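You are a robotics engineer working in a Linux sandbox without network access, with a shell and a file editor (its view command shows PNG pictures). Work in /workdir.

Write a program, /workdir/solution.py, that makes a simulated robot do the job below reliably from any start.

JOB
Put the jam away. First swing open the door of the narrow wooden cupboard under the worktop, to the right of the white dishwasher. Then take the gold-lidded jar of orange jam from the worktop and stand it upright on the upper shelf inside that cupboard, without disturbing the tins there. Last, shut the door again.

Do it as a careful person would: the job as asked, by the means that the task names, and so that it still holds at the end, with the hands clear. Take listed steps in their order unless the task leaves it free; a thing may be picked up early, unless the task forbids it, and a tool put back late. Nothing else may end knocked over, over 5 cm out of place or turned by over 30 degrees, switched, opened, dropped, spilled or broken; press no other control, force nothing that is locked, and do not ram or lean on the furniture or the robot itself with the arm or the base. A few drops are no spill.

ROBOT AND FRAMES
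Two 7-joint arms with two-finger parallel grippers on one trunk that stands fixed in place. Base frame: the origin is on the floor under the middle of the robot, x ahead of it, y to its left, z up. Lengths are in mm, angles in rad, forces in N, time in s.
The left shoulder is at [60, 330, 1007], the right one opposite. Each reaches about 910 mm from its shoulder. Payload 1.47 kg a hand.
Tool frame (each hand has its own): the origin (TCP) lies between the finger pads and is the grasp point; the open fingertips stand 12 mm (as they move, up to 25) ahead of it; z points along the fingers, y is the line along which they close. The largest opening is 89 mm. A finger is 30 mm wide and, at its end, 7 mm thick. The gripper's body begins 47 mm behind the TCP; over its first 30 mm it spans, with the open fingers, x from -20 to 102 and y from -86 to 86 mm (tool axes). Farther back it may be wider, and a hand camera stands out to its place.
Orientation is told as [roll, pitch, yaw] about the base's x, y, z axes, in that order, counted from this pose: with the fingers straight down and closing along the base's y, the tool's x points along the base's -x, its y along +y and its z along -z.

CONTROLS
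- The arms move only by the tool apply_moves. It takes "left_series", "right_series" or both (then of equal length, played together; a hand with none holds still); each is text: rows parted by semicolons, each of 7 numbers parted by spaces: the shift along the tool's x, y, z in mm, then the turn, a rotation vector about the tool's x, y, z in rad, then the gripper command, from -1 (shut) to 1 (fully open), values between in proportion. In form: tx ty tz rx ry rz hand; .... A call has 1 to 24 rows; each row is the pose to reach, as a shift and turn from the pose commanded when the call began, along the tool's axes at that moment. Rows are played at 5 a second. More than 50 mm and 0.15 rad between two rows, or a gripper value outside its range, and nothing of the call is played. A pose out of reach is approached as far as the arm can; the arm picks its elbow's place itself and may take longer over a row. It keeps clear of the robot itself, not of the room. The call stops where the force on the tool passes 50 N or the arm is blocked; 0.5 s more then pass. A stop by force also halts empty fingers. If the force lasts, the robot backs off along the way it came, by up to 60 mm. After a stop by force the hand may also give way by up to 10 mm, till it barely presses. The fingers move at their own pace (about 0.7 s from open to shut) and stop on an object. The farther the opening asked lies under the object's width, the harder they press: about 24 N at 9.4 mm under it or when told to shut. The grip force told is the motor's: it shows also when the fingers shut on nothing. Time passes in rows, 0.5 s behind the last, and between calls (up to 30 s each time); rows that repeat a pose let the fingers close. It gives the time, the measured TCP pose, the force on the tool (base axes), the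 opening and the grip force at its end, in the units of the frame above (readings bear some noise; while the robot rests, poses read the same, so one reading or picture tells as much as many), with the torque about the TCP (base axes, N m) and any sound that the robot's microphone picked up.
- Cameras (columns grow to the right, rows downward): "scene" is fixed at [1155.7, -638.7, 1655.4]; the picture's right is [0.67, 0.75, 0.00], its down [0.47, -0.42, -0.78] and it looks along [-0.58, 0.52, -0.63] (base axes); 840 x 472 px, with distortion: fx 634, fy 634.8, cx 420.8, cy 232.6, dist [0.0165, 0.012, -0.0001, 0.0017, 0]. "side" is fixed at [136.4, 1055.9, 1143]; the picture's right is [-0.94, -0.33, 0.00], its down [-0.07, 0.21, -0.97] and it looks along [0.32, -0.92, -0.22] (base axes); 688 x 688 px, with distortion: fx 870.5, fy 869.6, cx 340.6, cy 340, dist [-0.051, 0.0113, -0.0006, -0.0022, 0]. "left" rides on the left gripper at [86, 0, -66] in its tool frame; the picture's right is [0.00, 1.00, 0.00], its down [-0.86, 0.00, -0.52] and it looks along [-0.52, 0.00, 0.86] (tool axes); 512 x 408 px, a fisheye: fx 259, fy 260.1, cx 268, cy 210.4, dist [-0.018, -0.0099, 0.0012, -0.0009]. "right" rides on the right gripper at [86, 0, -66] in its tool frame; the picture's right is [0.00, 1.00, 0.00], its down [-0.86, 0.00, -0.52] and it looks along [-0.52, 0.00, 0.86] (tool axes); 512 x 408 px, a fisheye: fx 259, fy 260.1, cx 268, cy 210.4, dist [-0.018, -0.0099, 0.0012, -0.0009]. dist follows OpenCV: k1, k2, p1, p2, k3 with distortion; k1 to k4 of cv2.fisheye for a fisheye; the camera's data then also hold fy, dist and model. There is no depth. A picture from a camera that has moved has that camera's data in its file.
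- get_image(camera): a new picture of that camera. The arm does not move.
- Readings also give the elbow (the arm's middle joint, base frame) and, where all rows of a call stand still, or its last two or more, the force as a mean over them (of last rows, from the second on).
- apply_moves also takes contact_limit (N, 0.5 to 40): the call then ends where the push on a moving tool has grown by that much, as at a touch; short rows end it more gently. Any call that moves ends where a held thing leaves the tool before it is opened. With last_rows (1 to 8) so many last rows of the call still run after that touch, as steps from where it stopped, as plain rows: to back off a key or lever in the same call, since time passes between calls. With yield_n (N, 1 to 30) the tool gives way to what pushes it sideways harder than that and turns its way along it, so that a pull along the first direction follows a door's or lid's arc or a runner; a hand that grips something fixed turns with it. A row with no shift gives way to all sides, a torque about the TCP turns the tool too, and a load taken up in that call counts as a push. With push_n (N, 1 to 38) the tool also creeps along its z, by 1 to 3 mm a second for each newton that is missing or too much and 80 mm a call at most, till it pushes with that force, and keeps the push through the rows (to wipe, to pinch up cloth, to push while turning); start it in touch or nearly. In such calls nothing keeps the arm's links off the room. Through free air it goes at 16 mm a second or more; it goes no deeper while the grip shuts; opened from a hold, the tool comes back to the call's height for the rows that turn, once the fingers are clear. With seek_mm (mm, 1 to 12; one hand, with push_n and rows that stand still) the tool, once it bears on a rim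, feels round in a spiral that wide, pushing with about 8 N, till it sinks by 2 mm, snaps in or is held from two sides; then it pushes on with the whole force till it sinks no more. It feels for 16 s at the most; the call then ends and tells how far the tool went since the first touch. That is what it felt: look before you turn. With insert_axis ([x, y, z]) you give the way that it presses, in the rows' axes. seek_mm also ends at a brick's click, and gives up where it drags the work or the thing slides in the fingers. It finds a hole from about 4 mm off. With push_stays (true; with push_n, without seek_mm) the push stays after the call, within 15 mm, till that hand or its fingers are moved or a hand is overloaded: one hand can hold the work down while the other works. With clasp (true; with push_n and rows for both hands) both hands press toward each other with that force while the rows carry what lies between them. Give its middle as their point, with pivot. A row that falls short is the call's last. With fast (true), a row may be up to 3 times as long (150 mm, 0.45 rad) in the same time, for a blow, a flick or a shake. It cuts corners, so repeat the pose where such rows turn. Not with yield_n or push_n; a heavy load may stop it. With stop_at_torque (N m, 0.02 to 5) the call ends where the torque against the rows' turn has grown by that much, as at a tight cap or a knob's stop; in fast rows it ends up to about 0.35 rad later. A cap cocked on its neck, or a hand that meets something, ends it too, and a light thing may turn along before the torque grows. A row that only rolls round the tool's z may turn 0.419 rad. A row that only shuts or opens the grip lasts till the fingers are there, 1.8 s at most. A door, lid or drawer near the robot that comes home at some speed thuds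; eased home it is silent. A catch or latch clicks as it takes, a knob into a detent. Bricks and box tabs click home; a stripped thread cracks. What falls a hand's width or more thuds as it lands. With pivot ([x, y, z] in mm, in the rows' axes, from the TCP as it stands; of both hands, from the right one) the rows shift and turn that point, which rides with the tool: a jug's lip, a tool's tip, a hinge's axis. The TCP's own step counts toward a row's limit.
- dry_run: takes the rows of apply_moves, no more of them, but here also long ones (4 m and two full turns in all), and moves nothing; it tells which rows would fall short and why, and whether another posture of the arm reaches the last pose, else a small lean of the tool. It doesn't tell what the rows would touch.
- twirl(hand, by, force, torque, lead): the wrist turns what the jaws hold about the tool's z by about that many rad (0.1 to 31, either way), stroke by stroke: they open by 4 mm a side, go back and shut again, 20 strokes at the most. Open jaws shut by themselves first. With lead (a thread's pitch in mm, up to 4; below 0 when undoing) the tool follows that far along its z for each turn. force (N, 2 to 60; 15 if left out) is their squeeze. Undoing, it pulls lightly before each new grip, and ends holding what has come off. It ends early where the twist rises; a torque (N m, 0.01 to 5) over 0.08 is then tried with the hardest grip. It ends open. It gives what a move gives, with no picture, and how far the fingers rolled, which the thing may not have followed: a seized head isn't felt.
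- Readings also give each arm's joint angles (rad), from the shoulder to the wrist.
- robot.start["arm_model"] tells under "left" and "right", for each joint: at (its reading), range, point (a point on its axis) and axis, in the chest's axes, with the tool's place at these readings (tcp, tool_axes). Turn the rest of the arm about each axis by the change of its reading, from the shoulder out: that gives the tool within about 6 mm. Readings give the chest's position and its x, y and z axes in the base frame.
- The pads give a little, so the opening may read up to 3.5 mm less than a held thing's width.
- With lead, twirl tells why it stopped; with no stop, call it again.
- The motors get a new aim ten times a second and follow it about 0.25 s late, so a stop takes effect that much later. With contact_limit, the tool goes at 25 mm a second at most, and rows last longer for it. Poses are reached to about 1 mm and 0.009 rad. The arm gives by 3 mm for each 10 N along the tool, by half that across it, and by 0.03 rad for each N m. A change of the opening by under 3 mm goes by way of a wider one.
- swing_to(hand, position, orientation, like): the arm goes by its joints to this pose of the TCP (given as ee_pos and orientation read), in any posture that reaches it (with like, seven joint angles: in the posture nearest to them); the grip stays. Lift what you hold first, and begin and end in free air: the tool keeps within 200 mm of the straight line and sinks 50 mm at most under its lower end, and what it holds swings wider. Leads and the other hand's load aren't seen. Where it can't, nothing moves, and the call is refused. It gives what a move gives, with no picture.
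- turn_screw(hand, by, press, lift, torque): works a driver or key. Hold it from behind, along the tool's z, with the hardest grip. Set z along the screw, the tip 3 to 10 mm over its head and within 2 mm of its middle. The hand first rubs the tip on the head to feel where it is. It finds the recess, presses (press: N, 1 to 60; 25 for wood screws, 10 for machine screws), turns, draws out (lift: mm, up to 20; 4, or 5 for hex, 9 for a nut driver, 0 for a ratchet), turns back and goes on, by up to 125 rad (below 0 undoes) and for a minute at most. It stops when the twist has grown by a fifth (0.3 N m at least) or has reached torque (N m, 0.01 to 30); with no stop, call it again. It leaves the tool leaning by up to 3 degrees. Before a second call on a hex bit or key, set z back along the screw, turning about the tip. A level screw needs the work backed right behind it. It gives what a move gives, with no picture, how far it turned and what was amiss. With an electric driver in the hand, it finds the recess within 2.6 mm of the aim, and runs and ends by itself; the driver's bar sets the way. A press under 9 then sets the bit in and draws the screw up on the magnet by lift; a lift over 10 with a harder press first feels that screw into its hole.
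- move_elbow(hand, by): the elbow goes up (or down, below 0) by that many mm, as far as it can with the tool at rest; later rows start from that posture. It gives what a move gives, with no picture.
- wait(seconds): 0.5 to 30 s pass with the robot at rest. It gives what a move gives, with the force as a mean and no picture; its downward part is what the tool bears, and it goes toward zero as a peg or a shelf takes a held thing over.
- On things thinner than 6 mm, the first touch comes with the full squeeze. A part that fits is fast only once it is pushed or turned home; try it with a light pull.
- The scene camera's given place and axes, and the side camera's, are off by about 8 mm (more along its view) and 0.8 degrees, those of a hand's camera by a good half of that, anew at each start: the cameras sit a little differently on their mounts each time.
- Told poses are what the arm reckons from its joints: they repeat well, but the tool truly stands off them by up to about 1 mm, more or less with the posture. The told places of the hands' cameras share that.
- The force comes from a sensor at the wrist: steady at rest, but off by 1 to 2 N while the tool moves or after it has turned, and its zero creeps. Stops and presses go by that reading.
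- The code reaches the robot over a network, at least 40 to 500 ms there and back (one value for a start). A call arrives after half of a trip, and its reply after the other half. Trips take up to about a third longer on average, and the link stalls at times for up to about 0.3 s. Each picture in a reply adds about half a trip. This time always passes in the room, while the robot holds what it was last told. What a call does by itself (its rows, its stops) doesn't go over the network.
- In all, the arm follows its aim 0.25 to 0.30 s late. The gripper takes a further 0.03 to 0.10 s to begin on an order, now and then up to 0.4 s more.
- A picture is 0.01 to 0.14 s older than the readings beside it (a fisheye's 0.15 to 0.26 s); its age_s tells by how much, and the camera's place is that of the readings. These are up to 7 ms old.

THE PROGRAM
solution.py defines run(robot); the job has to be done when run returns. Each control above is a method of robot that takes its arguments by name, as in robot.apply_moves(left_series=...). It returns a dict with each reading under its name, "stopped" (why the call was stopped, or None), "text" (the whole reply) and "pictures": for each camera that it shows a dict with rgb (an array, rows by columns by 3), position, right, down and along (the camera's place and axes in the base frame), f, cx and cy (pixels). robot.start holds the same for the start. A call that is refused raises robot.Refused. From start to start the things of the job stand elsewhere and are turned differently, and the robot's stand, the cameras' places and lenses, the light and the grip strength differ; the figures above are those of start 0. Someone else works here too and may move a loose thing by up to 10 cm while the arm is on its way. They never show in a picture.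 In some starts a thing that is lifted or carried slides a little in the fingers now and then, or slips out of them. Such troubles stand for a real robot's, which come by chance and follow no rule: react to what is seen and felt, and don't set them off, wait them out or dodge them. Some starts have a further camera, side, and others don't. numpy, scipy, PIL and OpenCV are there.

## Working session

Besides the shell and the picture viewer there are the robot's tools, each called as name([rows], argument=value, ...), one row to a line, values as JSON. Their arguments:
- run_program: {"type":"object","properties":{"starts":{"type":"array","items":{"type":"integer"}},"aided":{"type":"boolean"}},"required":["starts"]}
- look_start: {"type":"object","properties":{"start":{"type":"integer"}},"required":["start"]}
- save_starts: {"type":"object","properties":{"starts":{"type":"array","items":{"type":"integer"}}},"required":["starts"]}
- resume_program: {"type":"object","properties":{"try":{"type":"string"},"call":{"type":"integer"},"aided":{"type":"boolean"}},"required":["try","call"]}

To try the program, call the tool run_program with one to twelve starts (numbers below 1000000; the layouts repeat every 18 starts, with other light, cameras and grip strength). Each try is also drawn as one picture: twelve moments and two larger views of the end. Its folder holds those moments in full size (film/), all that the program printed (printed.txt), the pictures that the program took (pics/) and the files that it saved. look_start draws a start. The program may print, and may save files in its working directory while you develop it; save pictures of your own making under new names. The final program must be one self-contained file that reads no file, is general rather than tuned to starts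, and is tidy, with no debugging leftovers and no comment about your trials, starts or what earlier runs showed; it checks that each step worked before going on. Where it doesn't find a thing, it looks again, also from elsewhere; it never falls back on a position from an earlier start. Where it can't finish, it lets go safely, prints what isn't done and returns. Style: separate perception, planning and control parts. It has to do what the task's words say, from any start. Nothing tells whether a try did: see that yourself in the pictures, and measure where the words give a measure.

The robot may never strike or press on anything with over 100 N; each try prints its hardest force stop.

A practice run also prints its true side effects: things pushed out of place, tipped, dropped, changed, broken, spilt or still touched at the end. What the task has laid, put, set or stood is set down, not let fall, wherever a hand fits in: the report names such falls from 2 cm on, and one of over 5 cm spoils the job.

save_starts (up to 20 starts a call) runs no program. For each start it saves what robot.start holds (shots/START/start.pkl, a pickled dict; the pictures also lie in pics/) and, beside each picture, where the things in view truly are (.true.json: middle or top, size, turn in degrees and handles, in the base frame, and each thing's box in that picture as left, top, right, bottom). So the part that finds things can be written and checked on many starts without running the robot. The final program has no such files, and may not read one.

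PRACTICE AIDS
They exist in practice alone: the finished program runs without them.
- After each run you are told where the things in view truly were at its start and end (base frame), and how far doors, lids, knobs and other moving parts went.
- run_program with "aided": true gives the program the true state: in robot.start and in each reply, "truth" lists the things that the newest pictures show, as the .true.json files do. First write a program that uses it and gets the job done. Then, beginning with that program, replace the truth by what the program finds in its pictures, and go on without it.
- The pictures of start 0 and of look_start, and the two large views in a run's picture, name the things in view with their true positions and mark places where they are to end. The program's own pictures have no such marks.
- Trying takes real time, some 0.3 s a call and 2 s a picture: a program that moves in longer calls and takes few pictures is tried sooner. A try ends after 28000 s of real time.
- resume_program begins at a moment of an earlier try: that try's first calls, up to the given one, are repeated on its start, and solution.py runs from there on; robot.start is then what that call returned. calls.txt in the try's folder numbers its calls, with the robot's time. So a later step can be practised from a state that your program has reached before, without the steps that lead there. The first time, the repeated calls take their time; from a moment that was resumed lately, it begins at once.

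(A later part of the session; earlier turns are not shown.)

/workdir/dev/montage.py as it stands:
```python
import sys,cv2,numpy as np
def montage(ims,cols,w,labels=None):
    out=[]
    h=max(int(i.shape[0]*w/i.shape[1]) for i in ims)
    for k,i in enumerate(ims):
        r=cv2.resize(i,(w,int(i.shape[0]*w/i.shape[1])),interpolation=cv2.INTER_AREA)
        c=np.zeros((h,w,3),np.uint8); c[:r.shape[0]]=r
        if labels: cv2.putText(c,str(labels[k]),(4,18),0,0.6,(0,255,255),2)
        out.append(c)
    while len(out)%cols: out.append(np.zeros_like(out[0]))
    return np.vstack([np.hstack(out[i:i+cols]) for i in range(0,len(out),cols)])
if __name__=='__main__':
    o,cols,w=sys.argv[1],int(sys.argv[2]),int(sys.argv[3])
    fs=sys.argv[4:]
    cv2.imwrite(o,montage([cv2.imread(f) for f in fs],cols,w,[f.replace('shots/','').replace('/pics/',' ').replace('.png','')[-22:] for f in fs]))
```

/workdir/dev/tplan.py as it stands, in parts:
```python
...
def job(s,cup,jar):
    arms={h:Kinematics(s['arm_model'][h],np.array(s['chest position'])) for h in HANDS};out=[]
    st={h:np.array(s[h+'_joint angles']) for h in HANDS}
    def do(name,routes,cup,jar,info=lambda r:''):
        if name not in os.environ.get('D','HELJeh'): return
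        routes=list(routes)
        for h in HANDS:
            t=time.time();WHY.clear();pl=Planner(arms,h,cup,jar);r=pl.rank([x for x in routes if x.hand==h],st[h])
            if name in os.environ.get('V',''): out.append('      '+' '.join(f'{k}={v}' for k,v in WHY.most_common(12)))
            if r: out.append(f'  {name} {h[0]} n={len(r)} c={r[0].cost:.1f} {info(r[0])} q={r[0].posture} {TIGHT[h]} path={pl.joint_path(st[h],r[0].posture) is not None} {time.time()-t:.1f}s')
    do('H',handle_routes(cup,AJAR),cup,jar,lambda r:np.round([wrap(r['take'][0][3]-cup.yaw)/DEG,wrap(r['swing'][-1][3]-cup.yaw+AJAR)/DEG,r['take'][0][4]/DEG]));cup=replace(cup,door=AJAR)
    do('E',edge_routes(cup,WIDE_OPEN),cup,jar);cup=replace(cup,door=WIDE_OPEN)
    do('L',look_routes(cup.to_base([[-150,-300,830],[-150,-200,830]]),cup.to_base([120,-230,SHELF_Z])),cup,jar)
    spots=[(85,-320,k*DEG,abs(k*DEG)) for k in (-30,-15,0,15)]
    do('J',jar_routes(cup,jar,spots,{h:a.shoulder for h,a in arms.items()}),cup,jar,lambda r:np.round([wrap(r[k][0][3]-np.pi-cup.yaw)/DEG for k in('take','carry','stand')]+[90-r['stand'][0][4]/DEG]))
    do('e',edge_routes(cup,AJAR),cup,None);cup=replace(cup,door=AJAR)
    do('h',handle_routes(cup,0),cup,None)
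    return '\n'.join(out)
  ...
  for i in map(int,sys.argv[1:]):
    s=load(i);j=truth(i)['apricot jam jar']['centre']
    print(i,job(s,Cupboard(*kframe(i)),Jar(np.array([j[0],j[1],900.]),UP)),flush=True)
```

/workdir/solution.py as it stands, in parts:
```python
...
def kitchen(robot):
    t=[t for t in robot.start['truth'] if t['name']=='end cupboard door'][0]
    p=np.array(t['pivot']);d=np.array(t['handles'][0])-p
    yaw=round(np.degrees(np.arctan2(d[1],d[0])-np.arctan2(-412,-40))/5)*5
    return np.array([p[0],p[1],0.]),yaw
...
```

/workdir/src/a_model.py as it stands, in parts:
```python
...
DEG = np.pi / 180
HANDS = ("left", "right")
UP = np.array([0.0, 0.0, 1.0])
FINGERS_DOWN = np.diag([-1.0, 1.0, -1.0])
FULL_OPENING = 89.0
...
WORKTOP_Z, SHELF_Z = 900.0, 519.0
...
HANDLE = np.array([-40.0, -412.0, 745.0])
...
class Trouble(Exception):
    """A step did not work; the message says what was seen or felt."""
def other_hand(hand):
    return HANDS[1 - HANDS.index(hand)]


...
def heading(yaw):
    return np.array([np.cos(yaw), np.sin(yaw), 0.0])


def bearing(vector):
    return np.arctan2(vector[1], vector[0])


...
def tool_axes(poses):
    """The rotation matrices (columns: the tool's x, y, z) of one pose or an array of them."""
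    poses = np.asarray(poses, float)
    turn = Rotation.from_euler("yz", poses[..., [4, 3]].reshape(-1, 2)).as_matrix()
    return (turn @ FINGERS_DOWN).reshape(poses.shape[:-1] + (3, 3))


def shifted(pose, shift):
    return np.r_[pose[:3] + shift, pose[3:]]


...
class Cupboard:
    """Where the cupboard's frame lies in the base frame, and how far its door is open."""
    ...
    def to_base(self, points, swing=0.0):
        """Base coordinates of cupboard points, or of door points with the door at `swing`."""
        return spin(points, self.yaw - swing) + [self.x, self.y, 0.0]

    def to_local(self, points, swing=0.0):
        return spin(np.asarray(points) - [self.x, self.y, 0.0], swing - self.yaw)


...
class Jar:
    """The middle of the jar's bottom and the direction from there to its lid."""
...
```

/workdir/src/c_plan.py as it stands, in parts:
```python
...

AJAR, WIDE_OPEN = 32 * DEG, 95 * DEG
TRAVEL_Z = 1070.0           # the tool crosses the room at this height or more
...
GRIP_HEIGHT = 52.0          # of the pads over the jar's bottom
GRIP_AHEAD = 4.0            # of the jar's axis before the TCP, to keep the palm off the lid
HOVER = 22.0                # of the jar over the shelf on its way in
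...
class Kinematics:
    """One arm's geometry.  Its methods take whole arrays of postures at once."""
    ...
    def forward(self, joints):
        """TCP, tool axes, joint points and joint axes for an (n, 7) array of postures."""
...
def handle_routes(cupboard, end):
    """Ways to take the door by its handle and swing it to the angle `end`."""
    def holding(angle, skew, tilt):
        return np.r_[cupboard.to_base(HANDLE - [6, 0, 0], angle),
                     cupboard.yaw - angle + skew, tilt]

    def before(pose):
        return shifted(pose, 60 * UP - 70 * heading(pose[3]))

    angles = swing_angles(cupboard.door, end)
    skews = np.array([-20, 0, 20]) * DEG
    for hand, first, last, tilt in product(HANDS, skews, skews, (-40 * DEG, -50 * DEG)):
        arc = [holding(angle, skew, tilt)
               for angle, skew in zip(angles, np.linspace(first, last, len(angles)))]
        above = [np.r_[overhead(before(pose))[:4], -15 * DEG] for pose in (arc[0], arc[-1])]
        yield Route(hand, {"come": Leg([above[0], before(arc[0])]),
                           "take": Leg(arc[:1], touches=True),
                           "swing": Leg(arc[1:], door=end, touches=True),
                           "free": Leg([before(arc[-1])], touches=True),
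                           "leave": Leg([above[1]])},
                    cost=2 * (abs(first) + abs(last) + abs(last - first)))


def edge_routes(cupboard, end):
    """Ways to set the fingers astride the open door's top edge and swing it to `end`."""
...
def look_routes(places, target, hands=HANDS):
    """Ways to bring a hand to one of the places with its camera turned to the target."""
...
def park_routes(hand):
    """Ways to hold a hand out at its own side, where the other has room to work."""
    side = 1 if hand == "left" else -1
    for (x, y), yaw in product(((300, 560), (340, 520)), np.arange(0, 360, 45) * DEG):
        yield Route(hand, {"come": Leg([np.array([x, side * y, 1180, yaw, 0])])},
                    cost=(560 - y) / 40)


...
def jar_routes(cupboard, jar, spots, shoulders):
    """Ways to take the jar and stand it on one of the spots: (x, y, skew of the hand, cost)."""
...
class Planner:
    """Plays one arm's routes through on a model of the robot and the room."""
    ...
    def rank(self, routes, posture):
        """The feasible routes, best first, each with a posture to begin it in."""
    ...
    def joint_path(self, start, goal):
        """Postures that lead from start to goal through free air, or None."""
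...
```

```bash
cd /workdir/src && sed -i 's/AJAR, WIDE_OPEN = 32 \* DEG/AJAR, WIDE_OPEN = 27 * DEG/; s/skews = np.array(\[-20, 0, 20\]) \* DEG/skews = np.array([-30, -15, 0, 15]) * DEG/' c_plan.py && cat > d_control.py <<'E'
# ======================================================================================
# Control
# ======================================================================================

BRISK, STEADY, GENTLE, CREEP = 32.0, 14.0, 5.0, 1.5      # mm for each row
TURN_PER_MM = 0.004
MAX_ROWS = 24
SWING_STRIDE = 0.9


class Rig:
    """The robot and its newest readings."""

    def __init__(self, robot):
        self.robot, self.readings = robot, robot.start
        self.arms = {hand: Arm(self, hand) for hand in HANDS}

    def call(self, control, **arguments):
        try:
            reply = getattr(self.robot, control)(**arguments)
        except self.robot.Refused as refusal:
            raise Trouble(f"{control} was refused: {refusal}") from refusal
        self.readings = {**self.readings, **reply}
        return reply

    def picture(self, camera):
        return self.call("get_image", camera=camera)["pictures"][camera]


class Arm:
    """Moves one arm.  Rows count from the commanded pose, so that is kept track of as `aim`."""

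    def __init__(self, rig, hand):
        self.rig, self.hand = rig, hand
        self.grip = 1.0
        self.aim = self.frame

    def read(self, name):
        return np.array(self.rig.readings[f"{self.hand}_{name}"])

    @property
    def frame(self):
        turn = Rotation.from_euler("xyz", self.read("orientation")).as_matrix()
        return self.read("ee_pos"), turn @ FINGERS_DOWN

    @property
    def pose(self):
        position, axes = self.aim
        yaw = bearing(axes[:, 1]) - np.pi / 2
        return np.r_[position, yaw, np.arctan2(-axes[:, 2] @ heading(yaw), -axes[2, 2])]

    @property
    def posture(self):
        return self.read("joint angles")

    @property
    def opening(self):
        return float(self.read("opening"))

    @property
    def force(self):
        return self.read("wrist_force")

    def follow(self, poses, pace=BRISK, **options):
        """Go through the poses.  Returns why the robot stopped on the way, or None."""
        rows = self._rows(poses, pace)
        for part in np.array_split(rows, -(-len(rows) // MAX_ROWS)):
            reply = self.rig.call("apply_moves", **self._series(part), **options)
            if reply["stopped"] or "yield_n" in options:
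                self.aim = self.frame
            else:
                self.aim = part[-1][:3], tool_axes(part[-1])
            if reply["stopped"]:
                return reply["stopped"]
            if np.linalg.norm(self.aim[0] - self.frame[0]) > 12:
                self.aim = self.frame
                return "it fell short of its aim"
        return None

    def move(self, poses, pace=BRISK, **options):
        """Go through poses on a way that should be free."""
        stopped = self.follow(poses, pace, **options)
        if stopped:
            raise Trouble(f"the {self.hand} arm stopped: {stopped}")

    def set_opening(self, width, **options):
        self.grip = float(np.clip(2 * width / FULL_OPENING - 1, -1, 1))
        self.move([self.pose], **options)

    def can_follow(self, poses):
        reply = self.rig.call("dry_run", **self._series(poses))
        return "would fall short" not in reply["text"]

    def swing(self, path, kinematics):
        """Go by the joints through the postures, in strides short enough to keep to that path."""
        for start, goal in zip(path, path[1:]):
            strides = int(np.ceil(np.linalg.norm((goal - start)[:6]) / SWING_STRIDE))
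            for posture in np.linspace(start, goal, max(strides, 1) + 1)[1:]:
                (position,), (axes,), _, _ = kinematics.forward(posture[None])
                orientation = Rotation.from_matrix(axes @ FINGERS_DOWN).as_euler("xyz")
                reply = self.rig.call("swing_to", hand=self.hand, position=position.tolist(),
                                      orientation=orientation.tolist(), like=posture.tolist())
                self.aim = self.frame if reply["stopped"] else (position, axes)
                if reply["stopped"]:
                    raise Trouble(f"the {self.hand} arm stopped: {reply['stopped']}")

    def _rows(self, poses, pace):
        """Poses a row apart that lead through the given ones, easing in and out."""
        corners = np.array([self.pose, *poses])
        corners[:, 3] = np.unwrap(corners[:, 3])
        changes = np.diff(corners, axis=0)
        lengths = np.maximum(np.linalg.norm(changes[:, :3], axis=1),
                             np.linalg.norm(changes[:, 3:], axis=1) / TURN_PER_MM)
        marks = np.r_[0, np.cumsum(lengths + 1e-6)]
        way, gone = [], 0.0
        for mark in marks[1:]:
            while gone < mark:
                gone = min(mark, gone + min(pace, 5 + 0.6 * gone, 3 + 0.4 * (marks[-1] - gone)))
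                way.append(gone)
        return np.stack([np.interp(way, marks, column) for column in corners.T], 1)

    def _series(self, poses):
        position, axes = self.aim
        rows = [[*(pose[:3] - position) @ axes,
                 *Rotation.from_matrix(axes.T @ tool_axes(pose)).as_rotvec(), self.grip]
                for pose in poses]
        text = "; ".join(" ".join(f"{number:.4f}" for number in row) for row in rows)
        return {f"{self.hand}_series": text}


E
cat > ../dev/log.py <<'E'

np.set_printoptions(precision=2,suppress=True,linewidth=200)
_call=Rig.call
def _logged(self,control,**a):
    try: r=_call(self,control,**a)
    except Trouble as e:
        print('  #REFUSED',e);raise
    Rig.n=getattr(Rig,'n',0)+1
    h=a.get('hand') or a.get('camera') or ('left' if 'left_series' in a else 'right')
    tr=' '.join(f"door={t['now']}" if 'door' in t['name'] and 'cupboard' in t['name'] else f"jar={t['centre']},{t['tilt']}" if 'jam' in t['name'] else '' for t in r.get('truth',[])).strip()
    if control in('get_image','dry_run'): print(f'  #{Rig.n}',control,h,r['text'][:260] if control=='dry_run' else '',tr)
    else:
        extra={k:v for k,v in r.items() if not k.startswith(('left_','right_','chest','left joints','right joints')) and k not in('text','pictures','truth','time','stopped')}
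        print(f'  #{Rig.n}',control[:5],h[0],'t',r['time'],r[h+'_ee_pos'],'F',r[h+'_wrist_force'],'T',r[h+'_torque'],'op',r[h+'_opening'],r[h+'_gripper_force'],'q',np.array(r[h+'_joint angles']),('dq %.2f'%np.abs(np.array(a['like'])-r[h+'_joint angles']).max()) if 'like' in a else '',r['stopped'] or '',extra or '',tr)
    return r
Rig.call=_logged
E
cat > ../dev/aided1.py <<'E'
def run(robot):
    s=robot.start;rig=Rig(robot)
    kin={h:Kinematics(s['arm_model'][h],np.array(s['chest position'])) for h in HANDS}
    def T(name): return [t for t in rig.readings['truth'] if t['name']==name]
    t=T('end cupboard door')[0];p=np.array(t['pivot']);d=np.array(t['handles'][0])-p
    cup=Cupboard(p[0],p[1],round((bearing(d)-bearing(HANDLE))/DEG/5)*5*DEG)
    def getjar():
        c=T('apricot jam jar')[0]['centre'];return Jar(np.array([c[0],c[1],900.]),UP)
    jar=getjar();parked=set()
    def start(hand,routes,cup,jar):
        arm=rig.arms[hand]
        pl=Planner(kin,hand,cup,jar,rig.arms[other_hand(hand)].posture)
        for r in pl.rank(routes,arm.posture)[:5]:
            path=pl.joint_path(arm.posture,r.posture)
            if path is None: print('no path');continue
            print('route',hand,round(r.cost,1),r.posture)
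            arm.swing(path,kin[hand])
            ps=[p for l in r.legs.values() for p in (l.poses if l.door is None else l.poses[::-2][::-1])]
            if arm.can_follow(ps): return arm,r
        raise Trouble('no route')
    def begin(name,routes,cup,jar):
        print('==',name);routes=list(routes)
        best=min((r for h in HANDS for r in Planner(kin,h,cup,jar).rank([x for x in routes if x.hand==h],rig.arms[h].posture)[:1]),key=lambda r:r.cost+(r.hand in parked))
        o=other_hand(best.hand)
        if o not in parked: start(o,list(park_routes(o)),cup,jar);parked.add(o)
        parked.discard(best.hand)
        return start(best.hand,[x for x in routes if x.hand==best.hand],cup,jar)
    def handle(cup,end,jar):
        a,r=begin('handle',handle_routes(cup,end),cup,jar)
        rig.picture(a.hand);a.move(r['come']);rig.picture(a.hand);a.set_opening(42)
        a.move(r['take'],STEADY);a.set_opening(0,yield_n=4)
        if end>0: a.move(r['swing'],8)
        else:
            a.move(r['swing'][:-1],8);print(a.follow([r['swing'][-1],shifted(r['swing'][-1],6*heading(cup.yaw))],2,contact_limit=8))
        a.set_opening(42);a.move(r['free'],STEADY);a.set_opening(89);rig.picture(a.hand);a.move(r['leave']);rig.picture(a.hand)
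        return replace(cup,door=end)
    def edge(cup,end,jar):
        a,r=begin('edge',edge_routes(cup,end),cup,jar)
        rig.picture(a.hand);a.move(r['come']);a.move(r['take'],STEADY);a.set_opening(0);a.set_opening(25)
        a.move(r['swing'],STEADY);a.set_opening(0);a.set_opening(89);a.move(r['free']+r['leave']);rig.picture(a.hand)
        return replace(cup,door=end)
    cup=handle(cup,AJAR,jar);cup=edge(cup,WIDE_OPEN,jar)
    a,r=begin('look',look_routes(cup.to_base([[-150,-300,830],[-150,-200,830]]),cup.to_base([120,-230,SHELF_Z])),cup,jar)
    a.move(r['come']);rig.picture(a.hand)
    for t in rig.readings['truth']:
        if 'tin' in t['name'] or 'shelf' in t['name']: print('INSIDE',t['name'],cup.to_local(t.get('centre',t.get('top'))),t.get('size'),t.get('yaw',0)-cup.yaw/DEG)
    a.move(r['leave'])
    rig.picture('scene')
    if T('apricot jam jar'): jar=getjar()
    spots=[(85,-320,k*DEG,abs(k*DEG)) for k in (-30,-15,0,15)]
    for k in range(3):
        a,r=begin('jar',jar_routes(cup,jar,spots,{h:k.shoulder for h,k in kin.items()}),cup,jar)
        rig.picture(a.hand);j=getjar()
        if np.linalg.norm(j.foot-jar.foot)>3: jar=j;print('MOVED');continue
        a.move(r['near']);rig.picture(a.hand);j=getjar()
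        if np.linalg.norm(j.foot-jar.foot)>3: jar=j;print('MOVED');a.move(r['come']);continue
        break
    a.move(r['take'],STEADY);rig.picture(a.hand);a.set_opening(0);rig.picture(a.hand)
    a.move(r['lift'],STEADY);rig.picture(a.hand);a.move(r['carry'],24);rig.picture(a.hand);a.move(r['enter'],STEADY);rig.picture(a.hand)
    print(a.follow([shifted(r['stand'][0],-10*UP)],CREEP,contact_limit=3))
    a.set_opening(89);rig.picture(a.hand);a.move(r['free'],STEADY);rig.picture(a.hand);a.move(r['leave'])
    cup=edge(cup,AJAR,None);cup=handle(cup,0,None)
E
cd /workdir; cat src/a_model.py src/c_plan.py src/d_control.py dev/log.py dev/aided1.py > solution.py
```

```text
(no output)
```

run_program(starts=[1], aided=true)

```text
start 1: the program ran to its end; ended at 194 s after 105 calls; force stops 0; side effects: none; picture: runs/004_start1/film.png
truly, at the start (base frame, mm): end cupboard door middle [624.0, 1.0, 509.0], turned to 0.0 degrees (shut 0.0, open 108.0); apricot jam jar middle [682.0, -51.0, 951.0], turned -57.0 degrees; lid middle [682.0, -51.0, 999.0], turned -57.0 degrees
truly, at the end (base frame, mm): end cupboard door middle [624.0, 1.0, 509.0], turned to 0.0 degrees (shut 0.0, open 108.0); apricot jam jar middle [701.0, -95.0, 570.0], turned -52.0 degrees; top end cupboard shelf top [912.0, 2.0, 519.0], turned -90.0 degrees
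truly, parts that move: end cupboard door turns from 0 (shut) to 108 (open) degrees: 0 at the start, 0 to 95.5 on the way, 0 at the end; dishwasher start button slides from 0 (shut) to 2 (open) mm: -0 at the start, -0 to -0 on the way, -0 at the end; kettle switch turns from 0 (shut) to 14 (open) degrees: 0 at the start, 0 to 0 on the way, 0 at the end; kettle lid turns from 0 (shut) to 82 (open) degrees: -0 at the start, -0 to -0 on the way, -0 at the end
1.48  2.57 -1.56  1.72 -0.4 ]   {'head pan, tilt': [-0.173, 0.897]} door=26.9 jar=[701.0, -95.0, 570.0],0
  #96 apply r t 174.6 [386.9, -121.7, 744.9] F [0.9, 0.1, 0.3] T [0.04, 0.07, -0.09] op 41.5 0.1 q [-0.29  0.89  1.22  2.55 -1.84  1.61 -0.43]   {'head pan, tilt': [-0.173, 0.897]} door=26.9 jar=[701.0, -95.0, 570.0],0
  #97 apply r t 175.9 [387.2, -121.2, 745.0] F [1.5, 1.8, -0.2] T [-0.04, -0.01, -0.04] op 10.7 27.7 q [-0.29  0.89  1.22  2.55 -1.85  1.6  -0.43]   {'head pan, tilt': [-0.173, 0.897]} door=26.9 jar=[701.0, -95.0, 570.0],0
  #98 apply r t 181.3 [545.2, -183.2, 744.9] F [7.8, 4.6, -0.4] T [-0.06, 0.1, -0.01] op 10.7 28.4 q [-0.71  0.81  1.03  2.43 -2.46  0.98 -0.87]   {'head pan, tilt': [-0.173, 0.897]} door=3.3 jar=[701.0, -95.0, 570.0],0
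  #99 apply r t 185.5 [568.7, -186.5, 745.2] F [0.1, 1.2, 0.1] T [-0.04, 0.31, 0.04] op 10.7 28.2 q [-0.73  0.83  1.    2.36 -2.52  0.88 -0.94]  stopped in row 18 (right hand): the force on the tool changed by as much as was asked; the commanded pose now lies on the row's line, as far along as the tool got {'head pan, tilt': [-0.173, 0.897], 'heard': 'click', 'stopped in row 18 (right hand)': "the force on the tool changed by as much as was asked; the commanded pose now lies on the row's line, as far along as the tool got"} door=-0.0 jar=[701.0, -95.0, 570.0],0
stopped in row 18 (right hand): the force on the tool changed by as much as was asked; the commanded pose now lies on the row's line, as far along as the tool got
  #100 apply r t 186.7 [568.7, -186.6, 745.3] F [0.0, 0.2, 0.1] T [-0.02, 0.01, -0.03] op 41.5 0.0 q [-0.73  0.83  1.    2.36 -2.52  0.88 -0.94]   {'head pan, tilt': [-0.173, 0.897]} door=0.0 jar=[701.0, -95.0, 570.0],0
  #101 apply r t 189.1 [499.3, -187.7, 805.1] F [0.0, 0.0, 0.1] T [0.01, 0.0, 0.0] op 41.5 0.2 q [-0.99  0.52  1.31  2.61 -2.37  0.79 -0.84]   {'head pan, tilt': [-0.173, 0.897]} door=0.0 jar=[701.0, -95.0, 570.0],0
  #102 apply r t 190.4 [499.5, -187.6, 805.0] F [0.1, 0.3, 0.1] T [-0.03, 0.03, -0.04] op 88.7 0.0 q [-0.99  0.52  1.31  2.61 -2.37  0.79 -0.84]   {'head pan, tilt': [-0.173, 0.897]} door=0.0 jar=[701.0, -95.0, 570.0],0
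  #103 get_image right  door=0.0 jar=[701.0, -95.0, 570.0],0
  #104 apply r t 193.9 [498.8, -186.9, 1069.6] F [0.0, 0.2, -0.5] T [-0.06, -0.07, -0.03] op 88.7 0.0 q [-1.48  0.61  2.13  2.05 -0.7   1.28 -2.3 ]   {'head pan, tilt': [-0.173, 0.897]} door=0.0 jar=[701.0, -95.0, 570.0],0
  #105 get_image right  door=0.0 jar=[701.0, -95.0, 570.0],0
```

```bash
cd /workdir; sed "s/{'head pan, tilt': [^}]*}//; s/ q \[[^]]*\]//; s/ T \[[^]]*\]//; s/\.0,/,/g; s/\.0\]/]/g" runs/004_start1/printed.txt | grep -v get_image | cut -c1-150 | head -88
```

```text
== handle
route right 0.1 [ 0.87 -0.93 -0.75  1.76 -0.67  2.06 -2.35]
  #1 swing r t 4.2 [353.7, -387.2, 1207.7] F [-0.5, -0.1, 0.2] op 88.7 0.0 dq 0.03   door=0.0 jar=[682, -51, 951],0
  #2 swing r t 5.4 [299.5, -560.4, 1179.7] F [-0.4, 0.2, 0] op 88.7 0.0 dq 0.02   door=0.0 jar=[682, -51, 951],0
  #3 dry_run right every row is in reach door=0.0 jar=[682, -51, 951],0
route left 4.6 [ 0.5   1.16  1.83  0.75 -1.73  1.97 -1.92]
  #4 swing l t 8.2 [375.5, 0.8, 1171.3] F [-0.4, 1, -1.7] op 88.7 0.0 dq 0.11   door=0.0 jar=[682, -51, 951],0
  #5 swing l t 9.8 [365.3, -127.4, 1135.6] F [-1.3, 1.7, -1.7] op 88.7 0.0 dq 0.03   door=0.0 jar=[682, -51, 951],0
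  #6 swing l t 11.2 [389, -201.6, 1115.6] F [-1.4, 1.5, -1.2] op 88.7 0.0 dq 0.07   door=0.0 jar=[682, -51, 951],0
  #7 swing l t 12.7 [499.1, -186.8, 1069.9] F [-0.1, 0.1, -0.5] op 88.7 0.1 dq 0.05   door=0.0 jar=[682, -51, 951],0
  #8 dry_run left every row is in reach door=0.0 jar=[682, -51, 951],0
  #10 apply l t 16.5 [498.9, -186.8, 804.9] F [-1.1, 0.7, -1.1] op 88.7 0.1    door=0.0 jar=[682, -51, 951],0
  #12 apply l t 17.8 [499, -186.8, 805] F [-1.2, 0.7, -1.3] op 42.0 0.1    door=0.0 jar=[682, -51, 951],0
  #13 apply l t 20.2 [569.2, -186.5, 744.5] F [-1.2, 0.6, -1.1] op 42.0 0.0    door=0.0 jar=[682, -51, 951],0
  #14 apply l t 21.5 [569.2, -186.6, 744.6] F [0, -0.9, 0.1] op 10.7 27.8    door=0.0 jar=[682, -51, 951],0
  #15 apply l t 24.9 [472.3, -164.1, 744.5] F [-0.8, 0.9, 0.2] op 10.7 27.7    door=13.8 jar=[682, -51, 951],0
  #16 apply l t 28.6 [387, -121, 744.7] F [-2.2, 0.4, 0.4] op 10.7 28.0    door=27.0 jar=[682, -51, 951],0
  #17 apply l t 29.8 [387.1, -121, 744.8] F [-2, 1.1, 0.3] op 41.5 0.0    door=27.0 jar=[682, -51, 951],0
  #18 apply l t 32.2 [325, -89.1, 804.6] F [-1.9, 1, 0.4] op 41.5 0.1    door=27.0 jar=[682, -51, 951],0
  #19 apply l t 33.5 [324.9, -89.1, 804.6] F [-2, 1.3, 0.3] op 88.7 0.0    door=27.0 jar=[682, -51, 951],0
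  #21 apply l t 37.1 [323.8, -90.1, 1070] F [-1.4, 0.8, 0.6] op 88.7 0.0    door=27.0 jar=[682, -51, 951],0
== edge
route left 0.4 [-1.62  1.35  2.66  1.66 -1.    2.57 -1.09]
  #23 swing l t 42.6 [464, 244.8, 1138.5] F [2.7, -2.3, 0.8] op 88.7 0.2 dq 0.07   door=27.0 jar=[682, -51, 951],0
  #24 swing l t 45.1 [300.9, 559.1, 1180] F [6.1, -4.8, 1.1] op 88.7 0.1 dq 0.07   door=27.0 jar=[682, -51, 951],0
  #25 dry_run left every row is in reach door=27.0 jar=[682, -51, 951],0
route right 1.4 [ 0.69 -0.   -0.14  1.75 -0.    1.4  -0.55]
  #26 swing r t 48.6 [418.4, -324.9, 1205.4] F [-0.6, -0.8, 0.1] op 88.7 0.1 dq 0.04   door=27.0 jar=[682, -51, 951],0
  #27 swing r t 50.5 [468.5, -82.3, 1070] F [-0.5, -0.7, 0.4] op 88.7 0.0 dq 0.04   door=27.0 jar=[682, -51, 951],0
  #28 dry_run right every row is in reach door=27.0 jar=[682, -51, 951],0
  #30 apply r t 53.3 [468.7, -82.2, 951.5] F [-0.8, -0.9, 0.5] op 88.7 0.2    door=27.0 jar=[682, -51, 951],0
  #31 apply r t 55.8 [468.8, -81.8, 861.9] F [-0.6, -0.8, 0.4] op 88.7 0.0    door=27.0 jar=[682, -51, 951],0
  #32 apply r t 57.2 [468.8, -81.9, 862.1] F [-0.7, -1, 1.6] op 18.0 27.4    door=27.0 jar=[682, -51, 951],0
  #33 apply r t 58.2 [468.8, -81.9, 862.1] F [-0.5, -0.8, 0.4] op 24.9 0.1    door=27.0 jar=[682, -51, 951],0
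  #34 apply r t 62.7 [321.5, 52.3, 862.1] F [-0.5, -0.7, 0.3] op 24.9 0.0    door=61.6 jar=[682, -51, 951],0
  #35 apply r t 67.1 [275.2, 246.1, 862.1] F [-0.9, -1, 0.4] op 24.9 0.1    door=95.5 jar=[682, -51, 951],0
  #36 apply r t 68.1 [275.5, 246.2, 862.6] F [-0.4, -0.7, 1] op 18.0 28.0    door=95.0 jar=[682, -51, 951],0
  #37 apply r t 69.4 [275.4, 246, 862.3] F [-1, -1.1, 0.3] op 88.7 0.1    door=95.0 jar=[682, -51, 951],0
  #38 apply r t 72.6 [275.6, 245.4, 1070.5] F [-0.8, -0.8, 0.3] op 88.7 0.1    door=95.0 jar=[682, -51, 951],0
== look
route right 0.7 [ 1.1  -0.09 -0.06  2.2  -1.39  1.01  1.96]
  #40 swing r t 76.8 [362.2, 182.9, 1066.5] F [-1, -0.9, 0.2] op 88.7 0.0 dq 0.01   door=95.0 jar=[682, -51, 951],0
  #41 swing r t 78.2 [425.3, 119.2, 1076.2] F [-0.8, -0.8, -0.1] op 88.7 0.0 dq 0.04   door=95.0 jar=[682, -51, 951],0
  #42 swing r t 79.4 [461.2, 65.5, 1082.8] F [-1, -0.8, -0.2] op 88.7 0.1 dq 0.05   door=95.0 jar=[682, -51, 951],0
  #43 swing r t 80.7 [465.1, 24.2, 1069.8] F [-0.9, -0.7, -0.1] op 88.7 0.1 dq 0.03   door=95.0 jar=[682, -51, 951],0
  #44 dry_run right every row is in reach door=95.0 jar=[682, -51, 951],0
  #45 apply r t 84.2 [465.3, 25.1, 829.9] F [-1.1, -0.5, 0] op 88.7 0.1    door=95.0 jar=[682, -51, 951],0
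INSIDE top end cupboard shelf [ 297. -223.  519.] [406, 524] -90.0
  #47 apply r t 87.5 [465, 25.3, 1070.3] F [-1, -0.7, -0.1] op 88.7 0.0    door=95.0 jar=[682, -51, 951],0
== jar
route right 3.5 [ 0.85  0.43  0.    1.48 -1.1   1.33  1.83]
  #49 swing r t 93.6 [545.5, 20.2, 1084.7] F [-0.9, -0.7, 0.2] op 88.7 0.0 dq 0.05   door=95.0 jar=[682, -51, 951],0
  #50 swing r t 94.8 [610.5, 1.1, 1069.3] F [-1.1, -0.5, -0.1] op 88.7 0.1 dq 0.02   door=95.0 jar=[682, -51, 951],0
  #51 dry_run right every row is in reach door=95.0 jar=[682, -51, 951],0
  #53 apply r t 97.0 [610.4, 0.7, 999] F [-0.9, -0.7, 0] op 88.7 0.1    door=95.0 jar=[682, -51, 951],0
  #55 apply r t 99.8 [679, -48.1, 954.5] F [-2, -0.2, 1.4] op 88.7 0.0    door=95.0 jar=[682, -51, 951],0
  #57 apply r t 101.7 [678.7, -49, 953.9] F [-3.7, -0.6, 0.8] op 70.8 28.3    door=95.0 jar=[682, -51, 952],0
  #59 apply r t 103.6 [678.9, -49.3, 1001.8] F [-1.2, -0.6, -5.7] op 70.8 27.3    door=95.0 jar=[682, -52, 999],0
  #61 apply r t 107.3 [510.5, -29.8, 879.5] F [-0.8, -0.5, -5.4] op 70.8 27.5    door=95.0 jar=[514, -32, 877],0
  #62 apply r t 111.0 [586.9, -30.1, 619.9] F [-1.1, -0.7, -5.3] op 70.8 27.9    door=95.0 jar=[591, -32, 617],0
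  #64 apply r t 114.1 [696.7, -94.1, 595] F [-1.5, -1, -5.3] op 70.8 27.7    door=95.0 jar=[701, -96, 592],0
  #66 apply r t 118.2 [696.8, -93.1, 573] F [0.5, 0.1, -3.6] op 70.8 27.9  stopped in row 17 (right hand): the force on the tool changed by as much as
stopped in row 17 (right hand): the force on the tool changed by as much as was asked; the commanded pose now lies on the row's line, as far along as 
  #67 apply r t 119.8 [696.6, -92.9, 572.8] F [0, -0.2, -0.2] op 88.7 0.0    door=95.0 jar=[701, -95, 570],0
  #69 apply r t 122.9 [587.2, -29.5, 620.2] F [0.3, 0.1, 0] op 88.7 0.1    door=95.0 jar=[701, -95, 570],0
  #71 apply r t 127.8 [510.4, -31.5, 1070.2] F [0.2, -0.2, 0.1] op 88.7 0.0    door=95.0 jar=[701, -95, 570],0
== edge
route right 1.3 [ 1.03  0.57  0.31  0.98 -0.17  1.61  1.38]
  #72 swing r t 132.7 [423.6, 115.5, 1059.5] F [0.1, -0.1, 0.6] op 88.7 0.0 dq 0.01   door=95.0 jar=[701, -95, 570],0
  #73 swing r t 134.1 [274.9, 245.7, 1069.1] F [0.2, 0.1, 0.6] op 88.7 0.0 dq 0.01   door=95.0 jar=[701, -95, 570],0
  #74 dry_run right every row is in reach door=95.0 jar=[701, -95, 570],0
  #76 apply r t 136.9 [275.3, 245.8, 952.3] F [0.4, -0.5, 0.7] op 88.7 0.0    door=95.0 jar=[701, -95, 570],0
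  #77 apply r t 139.3 [275.3, 245.7, 862.2] F [0.3, -0.4, 0.4] op 88.7 0.0    door=95.0 jar=[701, -95, 570],0
  #78 apply r t 140.8 [275.4, 245.6, 862.1] F [0.6, 0.1, 0.5] op 18.0 27.9    door=94.9 jar=[701, -95, 570],0
  #79 apply r t 142.0 [275.4, 245.6, 862.1] F [0, -0.2, 0.6] op 24.9 0.0    door=94.9 jar=[701, -95, 570],0
  #80 apply r t 146.5 [322.1, 51.8, 861.7] F [0.1, -0.4, 0.1] op 24.9 0.1    door=60.4 jar=[701, -95, 570],0
  #81 apply r t 150.9 [469.2, -82.1, 862.1] F [0.2, -0.4, 0.3] op 24.9 0.1    door=26.4 jar=[701, -95, 570],0
  #82 apply r t 152.2 [468.8, -82.1, 862.2] F [0.4, 0, 0.7] op 18.0 28.2    door=26.9 jar=[701, -95, 570],0
  #83 apply r t 153.6 [468.9, -82, 862.2] F [0.5, 0.2, 0.3] op 88.7 0.1    door=26.9 jar=[701, -95, 570],0
  #84 apply r t 156.9 [468.5, -82.3, 1069.9] F [0.3, -0.1, 0] op 88.7 0.1    door=26.9 jar=[701, -95, 570],0
== handle
route right 5.3 [-0.67  1.11  2.31  2.12 -0.99  2.01 -1.  ]
  #86 swing r t 161.7 [478.4, -110.6, 1259] F [0.5, 0, 0.3] op 88.7 0.0 dq 0.01   door=26.9 jar=[701, -95, 570],0
  #87 swing r t 163.1 [398, -138.4, 1475.8] F [0.4, 0.4, -0.3] op 88.7 0.1 dq 0.01   door=26.9 jar=[701, -95, 570],0
  #88 swing r t 164.4 [480.2, -69.7, 1205.9] F [0.9, -0.8, 0.4] op 88.7 0.1 dq 0.01   door=26.9 jar=[701, -95, 570],0
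  #89 swing r t 165.8 [407.6, -52.9, 1068.3] F [0.9, 0, 0.4] op 88.7 0.1 dq 0.04   door=26.9 jar=[701, -95, 570],0
  #90 swing r t 167.1 [324.3, -90.1, 1070.1] F [0.9, 0.5, 0.1] op 88.7 0.0 dq 0.02   door=26.9 jar=[701, -95, 570],0
  #91 dry_run right every row is in reach door=26.9 jar=[701, -95, 570],0
```

View /workdir/runs/004_start1/film.png

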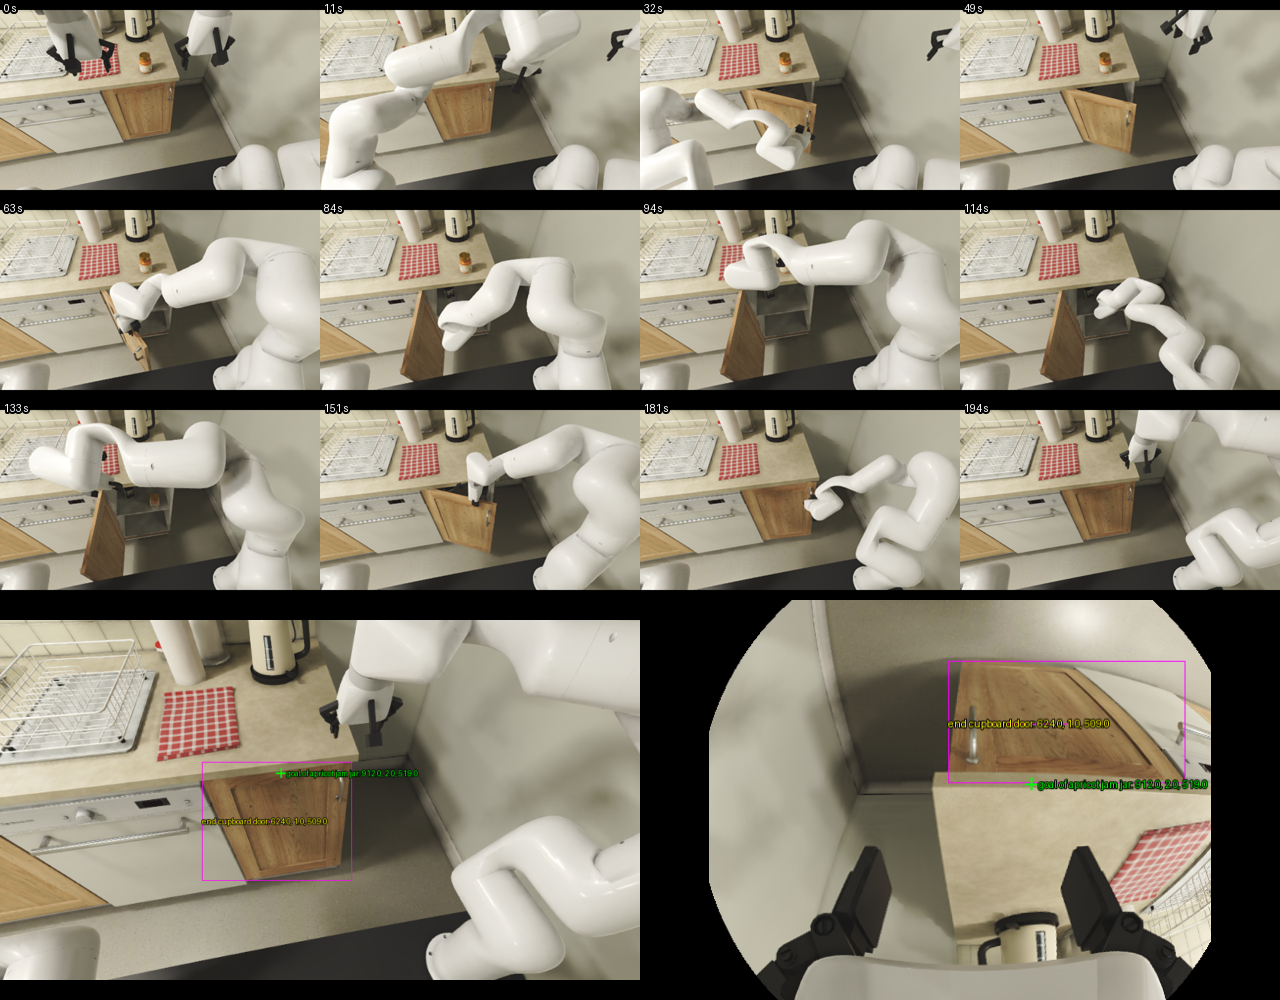

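```bash
cd /workdir; ls runs/004_start1/pics/*.png | wc -l; python3 dev/montage.py dev/o.png 5 384 $(ls runs/004_start1/pics/*.png | grep -v 000_ | head -20)
```

```text
27
```

View /workdir/dev/o.png

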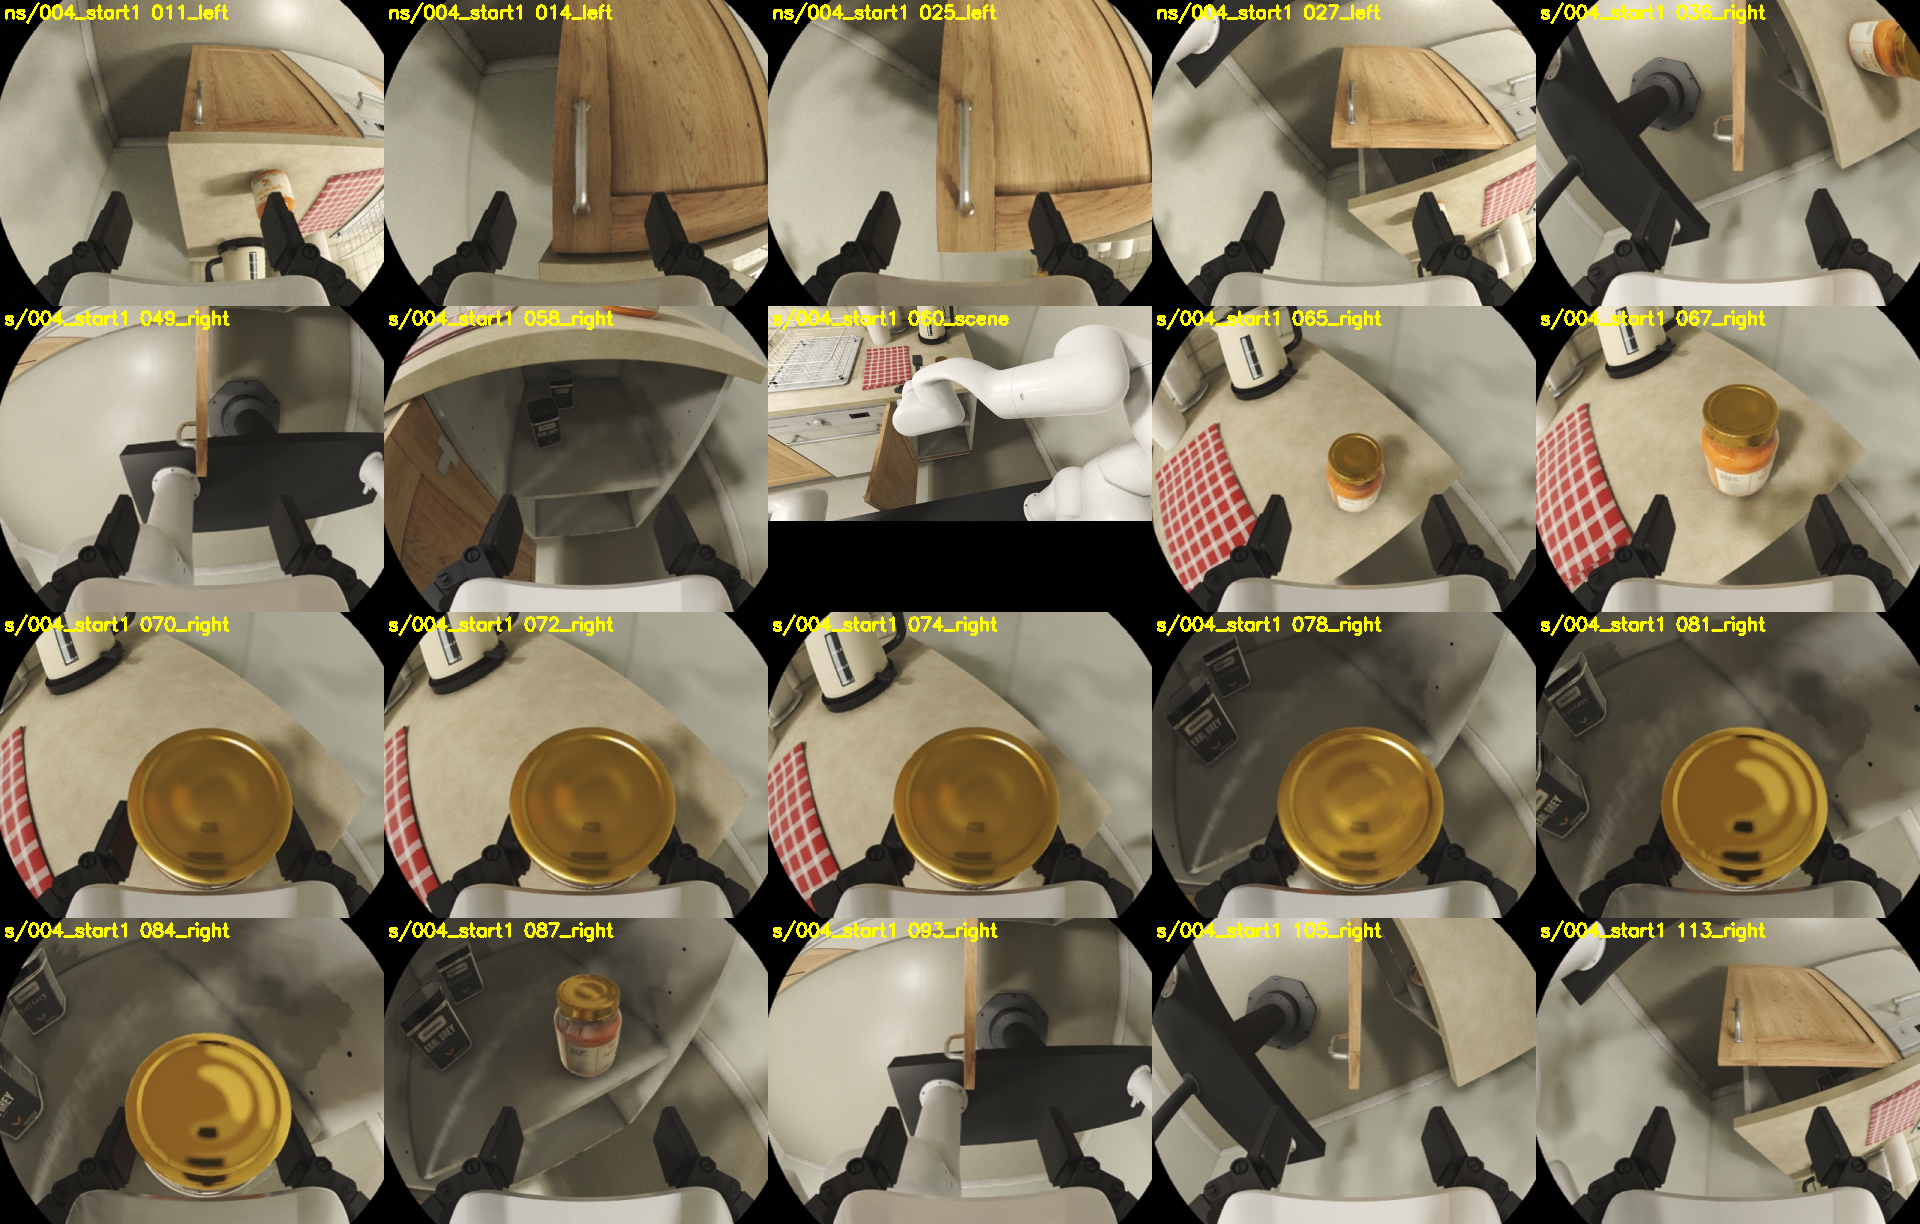

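```bash
cd /workdir; python3 - <<'E'
s=open('dev/log.py').read()
s=s.replace("_call=Rig.call","""import builtins
_logf=open('log.txt','w')
def print(*a,**k):
    builtins.print(*a,**k,file=_logf,flush=True)
    if not str(a[0]).startswith(('  #','route','==','stopped in row','INSIDE')): builtins.print(*a,**k)
_call=Rig.call""")
s=s.replace("'left joints','right joints'))","'left joints','right joints','head pan','stopped in'))")
open('dev/log.py','w').write(s)
s=open('dev/aided1.py').read()
s=s.replace("[[-150,-300,830],[-150,-200,830]]","[[-110,-300,690],[-110,-200,690]]")
s=s.replace("    a.move(r['lift'],STEADY);rig.picture(a.hand);a.move(r['carry'],24);rig.picture(a.hand);a.move(r['enter'],STEADY);rig.picture(a.hand)\n",
"""    try:
        a.move(r['lift'],STEADY);rig.picture(a.hand);a.move(r['carry'],24);rig.picture(a.hand);a.move(r['enter'],STEADY);rig.picture(a.hand)
    except Trouble as e:
        print('TROUBLE',e);rig.picture(a.hand);rig.call('wait',seconds=2);rig.picture(a.hand);rig.picture('scene');return
""")
open('dev/aided1.py','w').write(s)
E
sed -i 's/^GRIP_AHEAD = 4.0 /GRIP_AHEAD = 7.0 /' src/c_plan.py
cat src/a_model.py src/c_plan.py src/d_control.py dev/log.py dev/aided1.py > solution.py
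```

```text
(no output)
```

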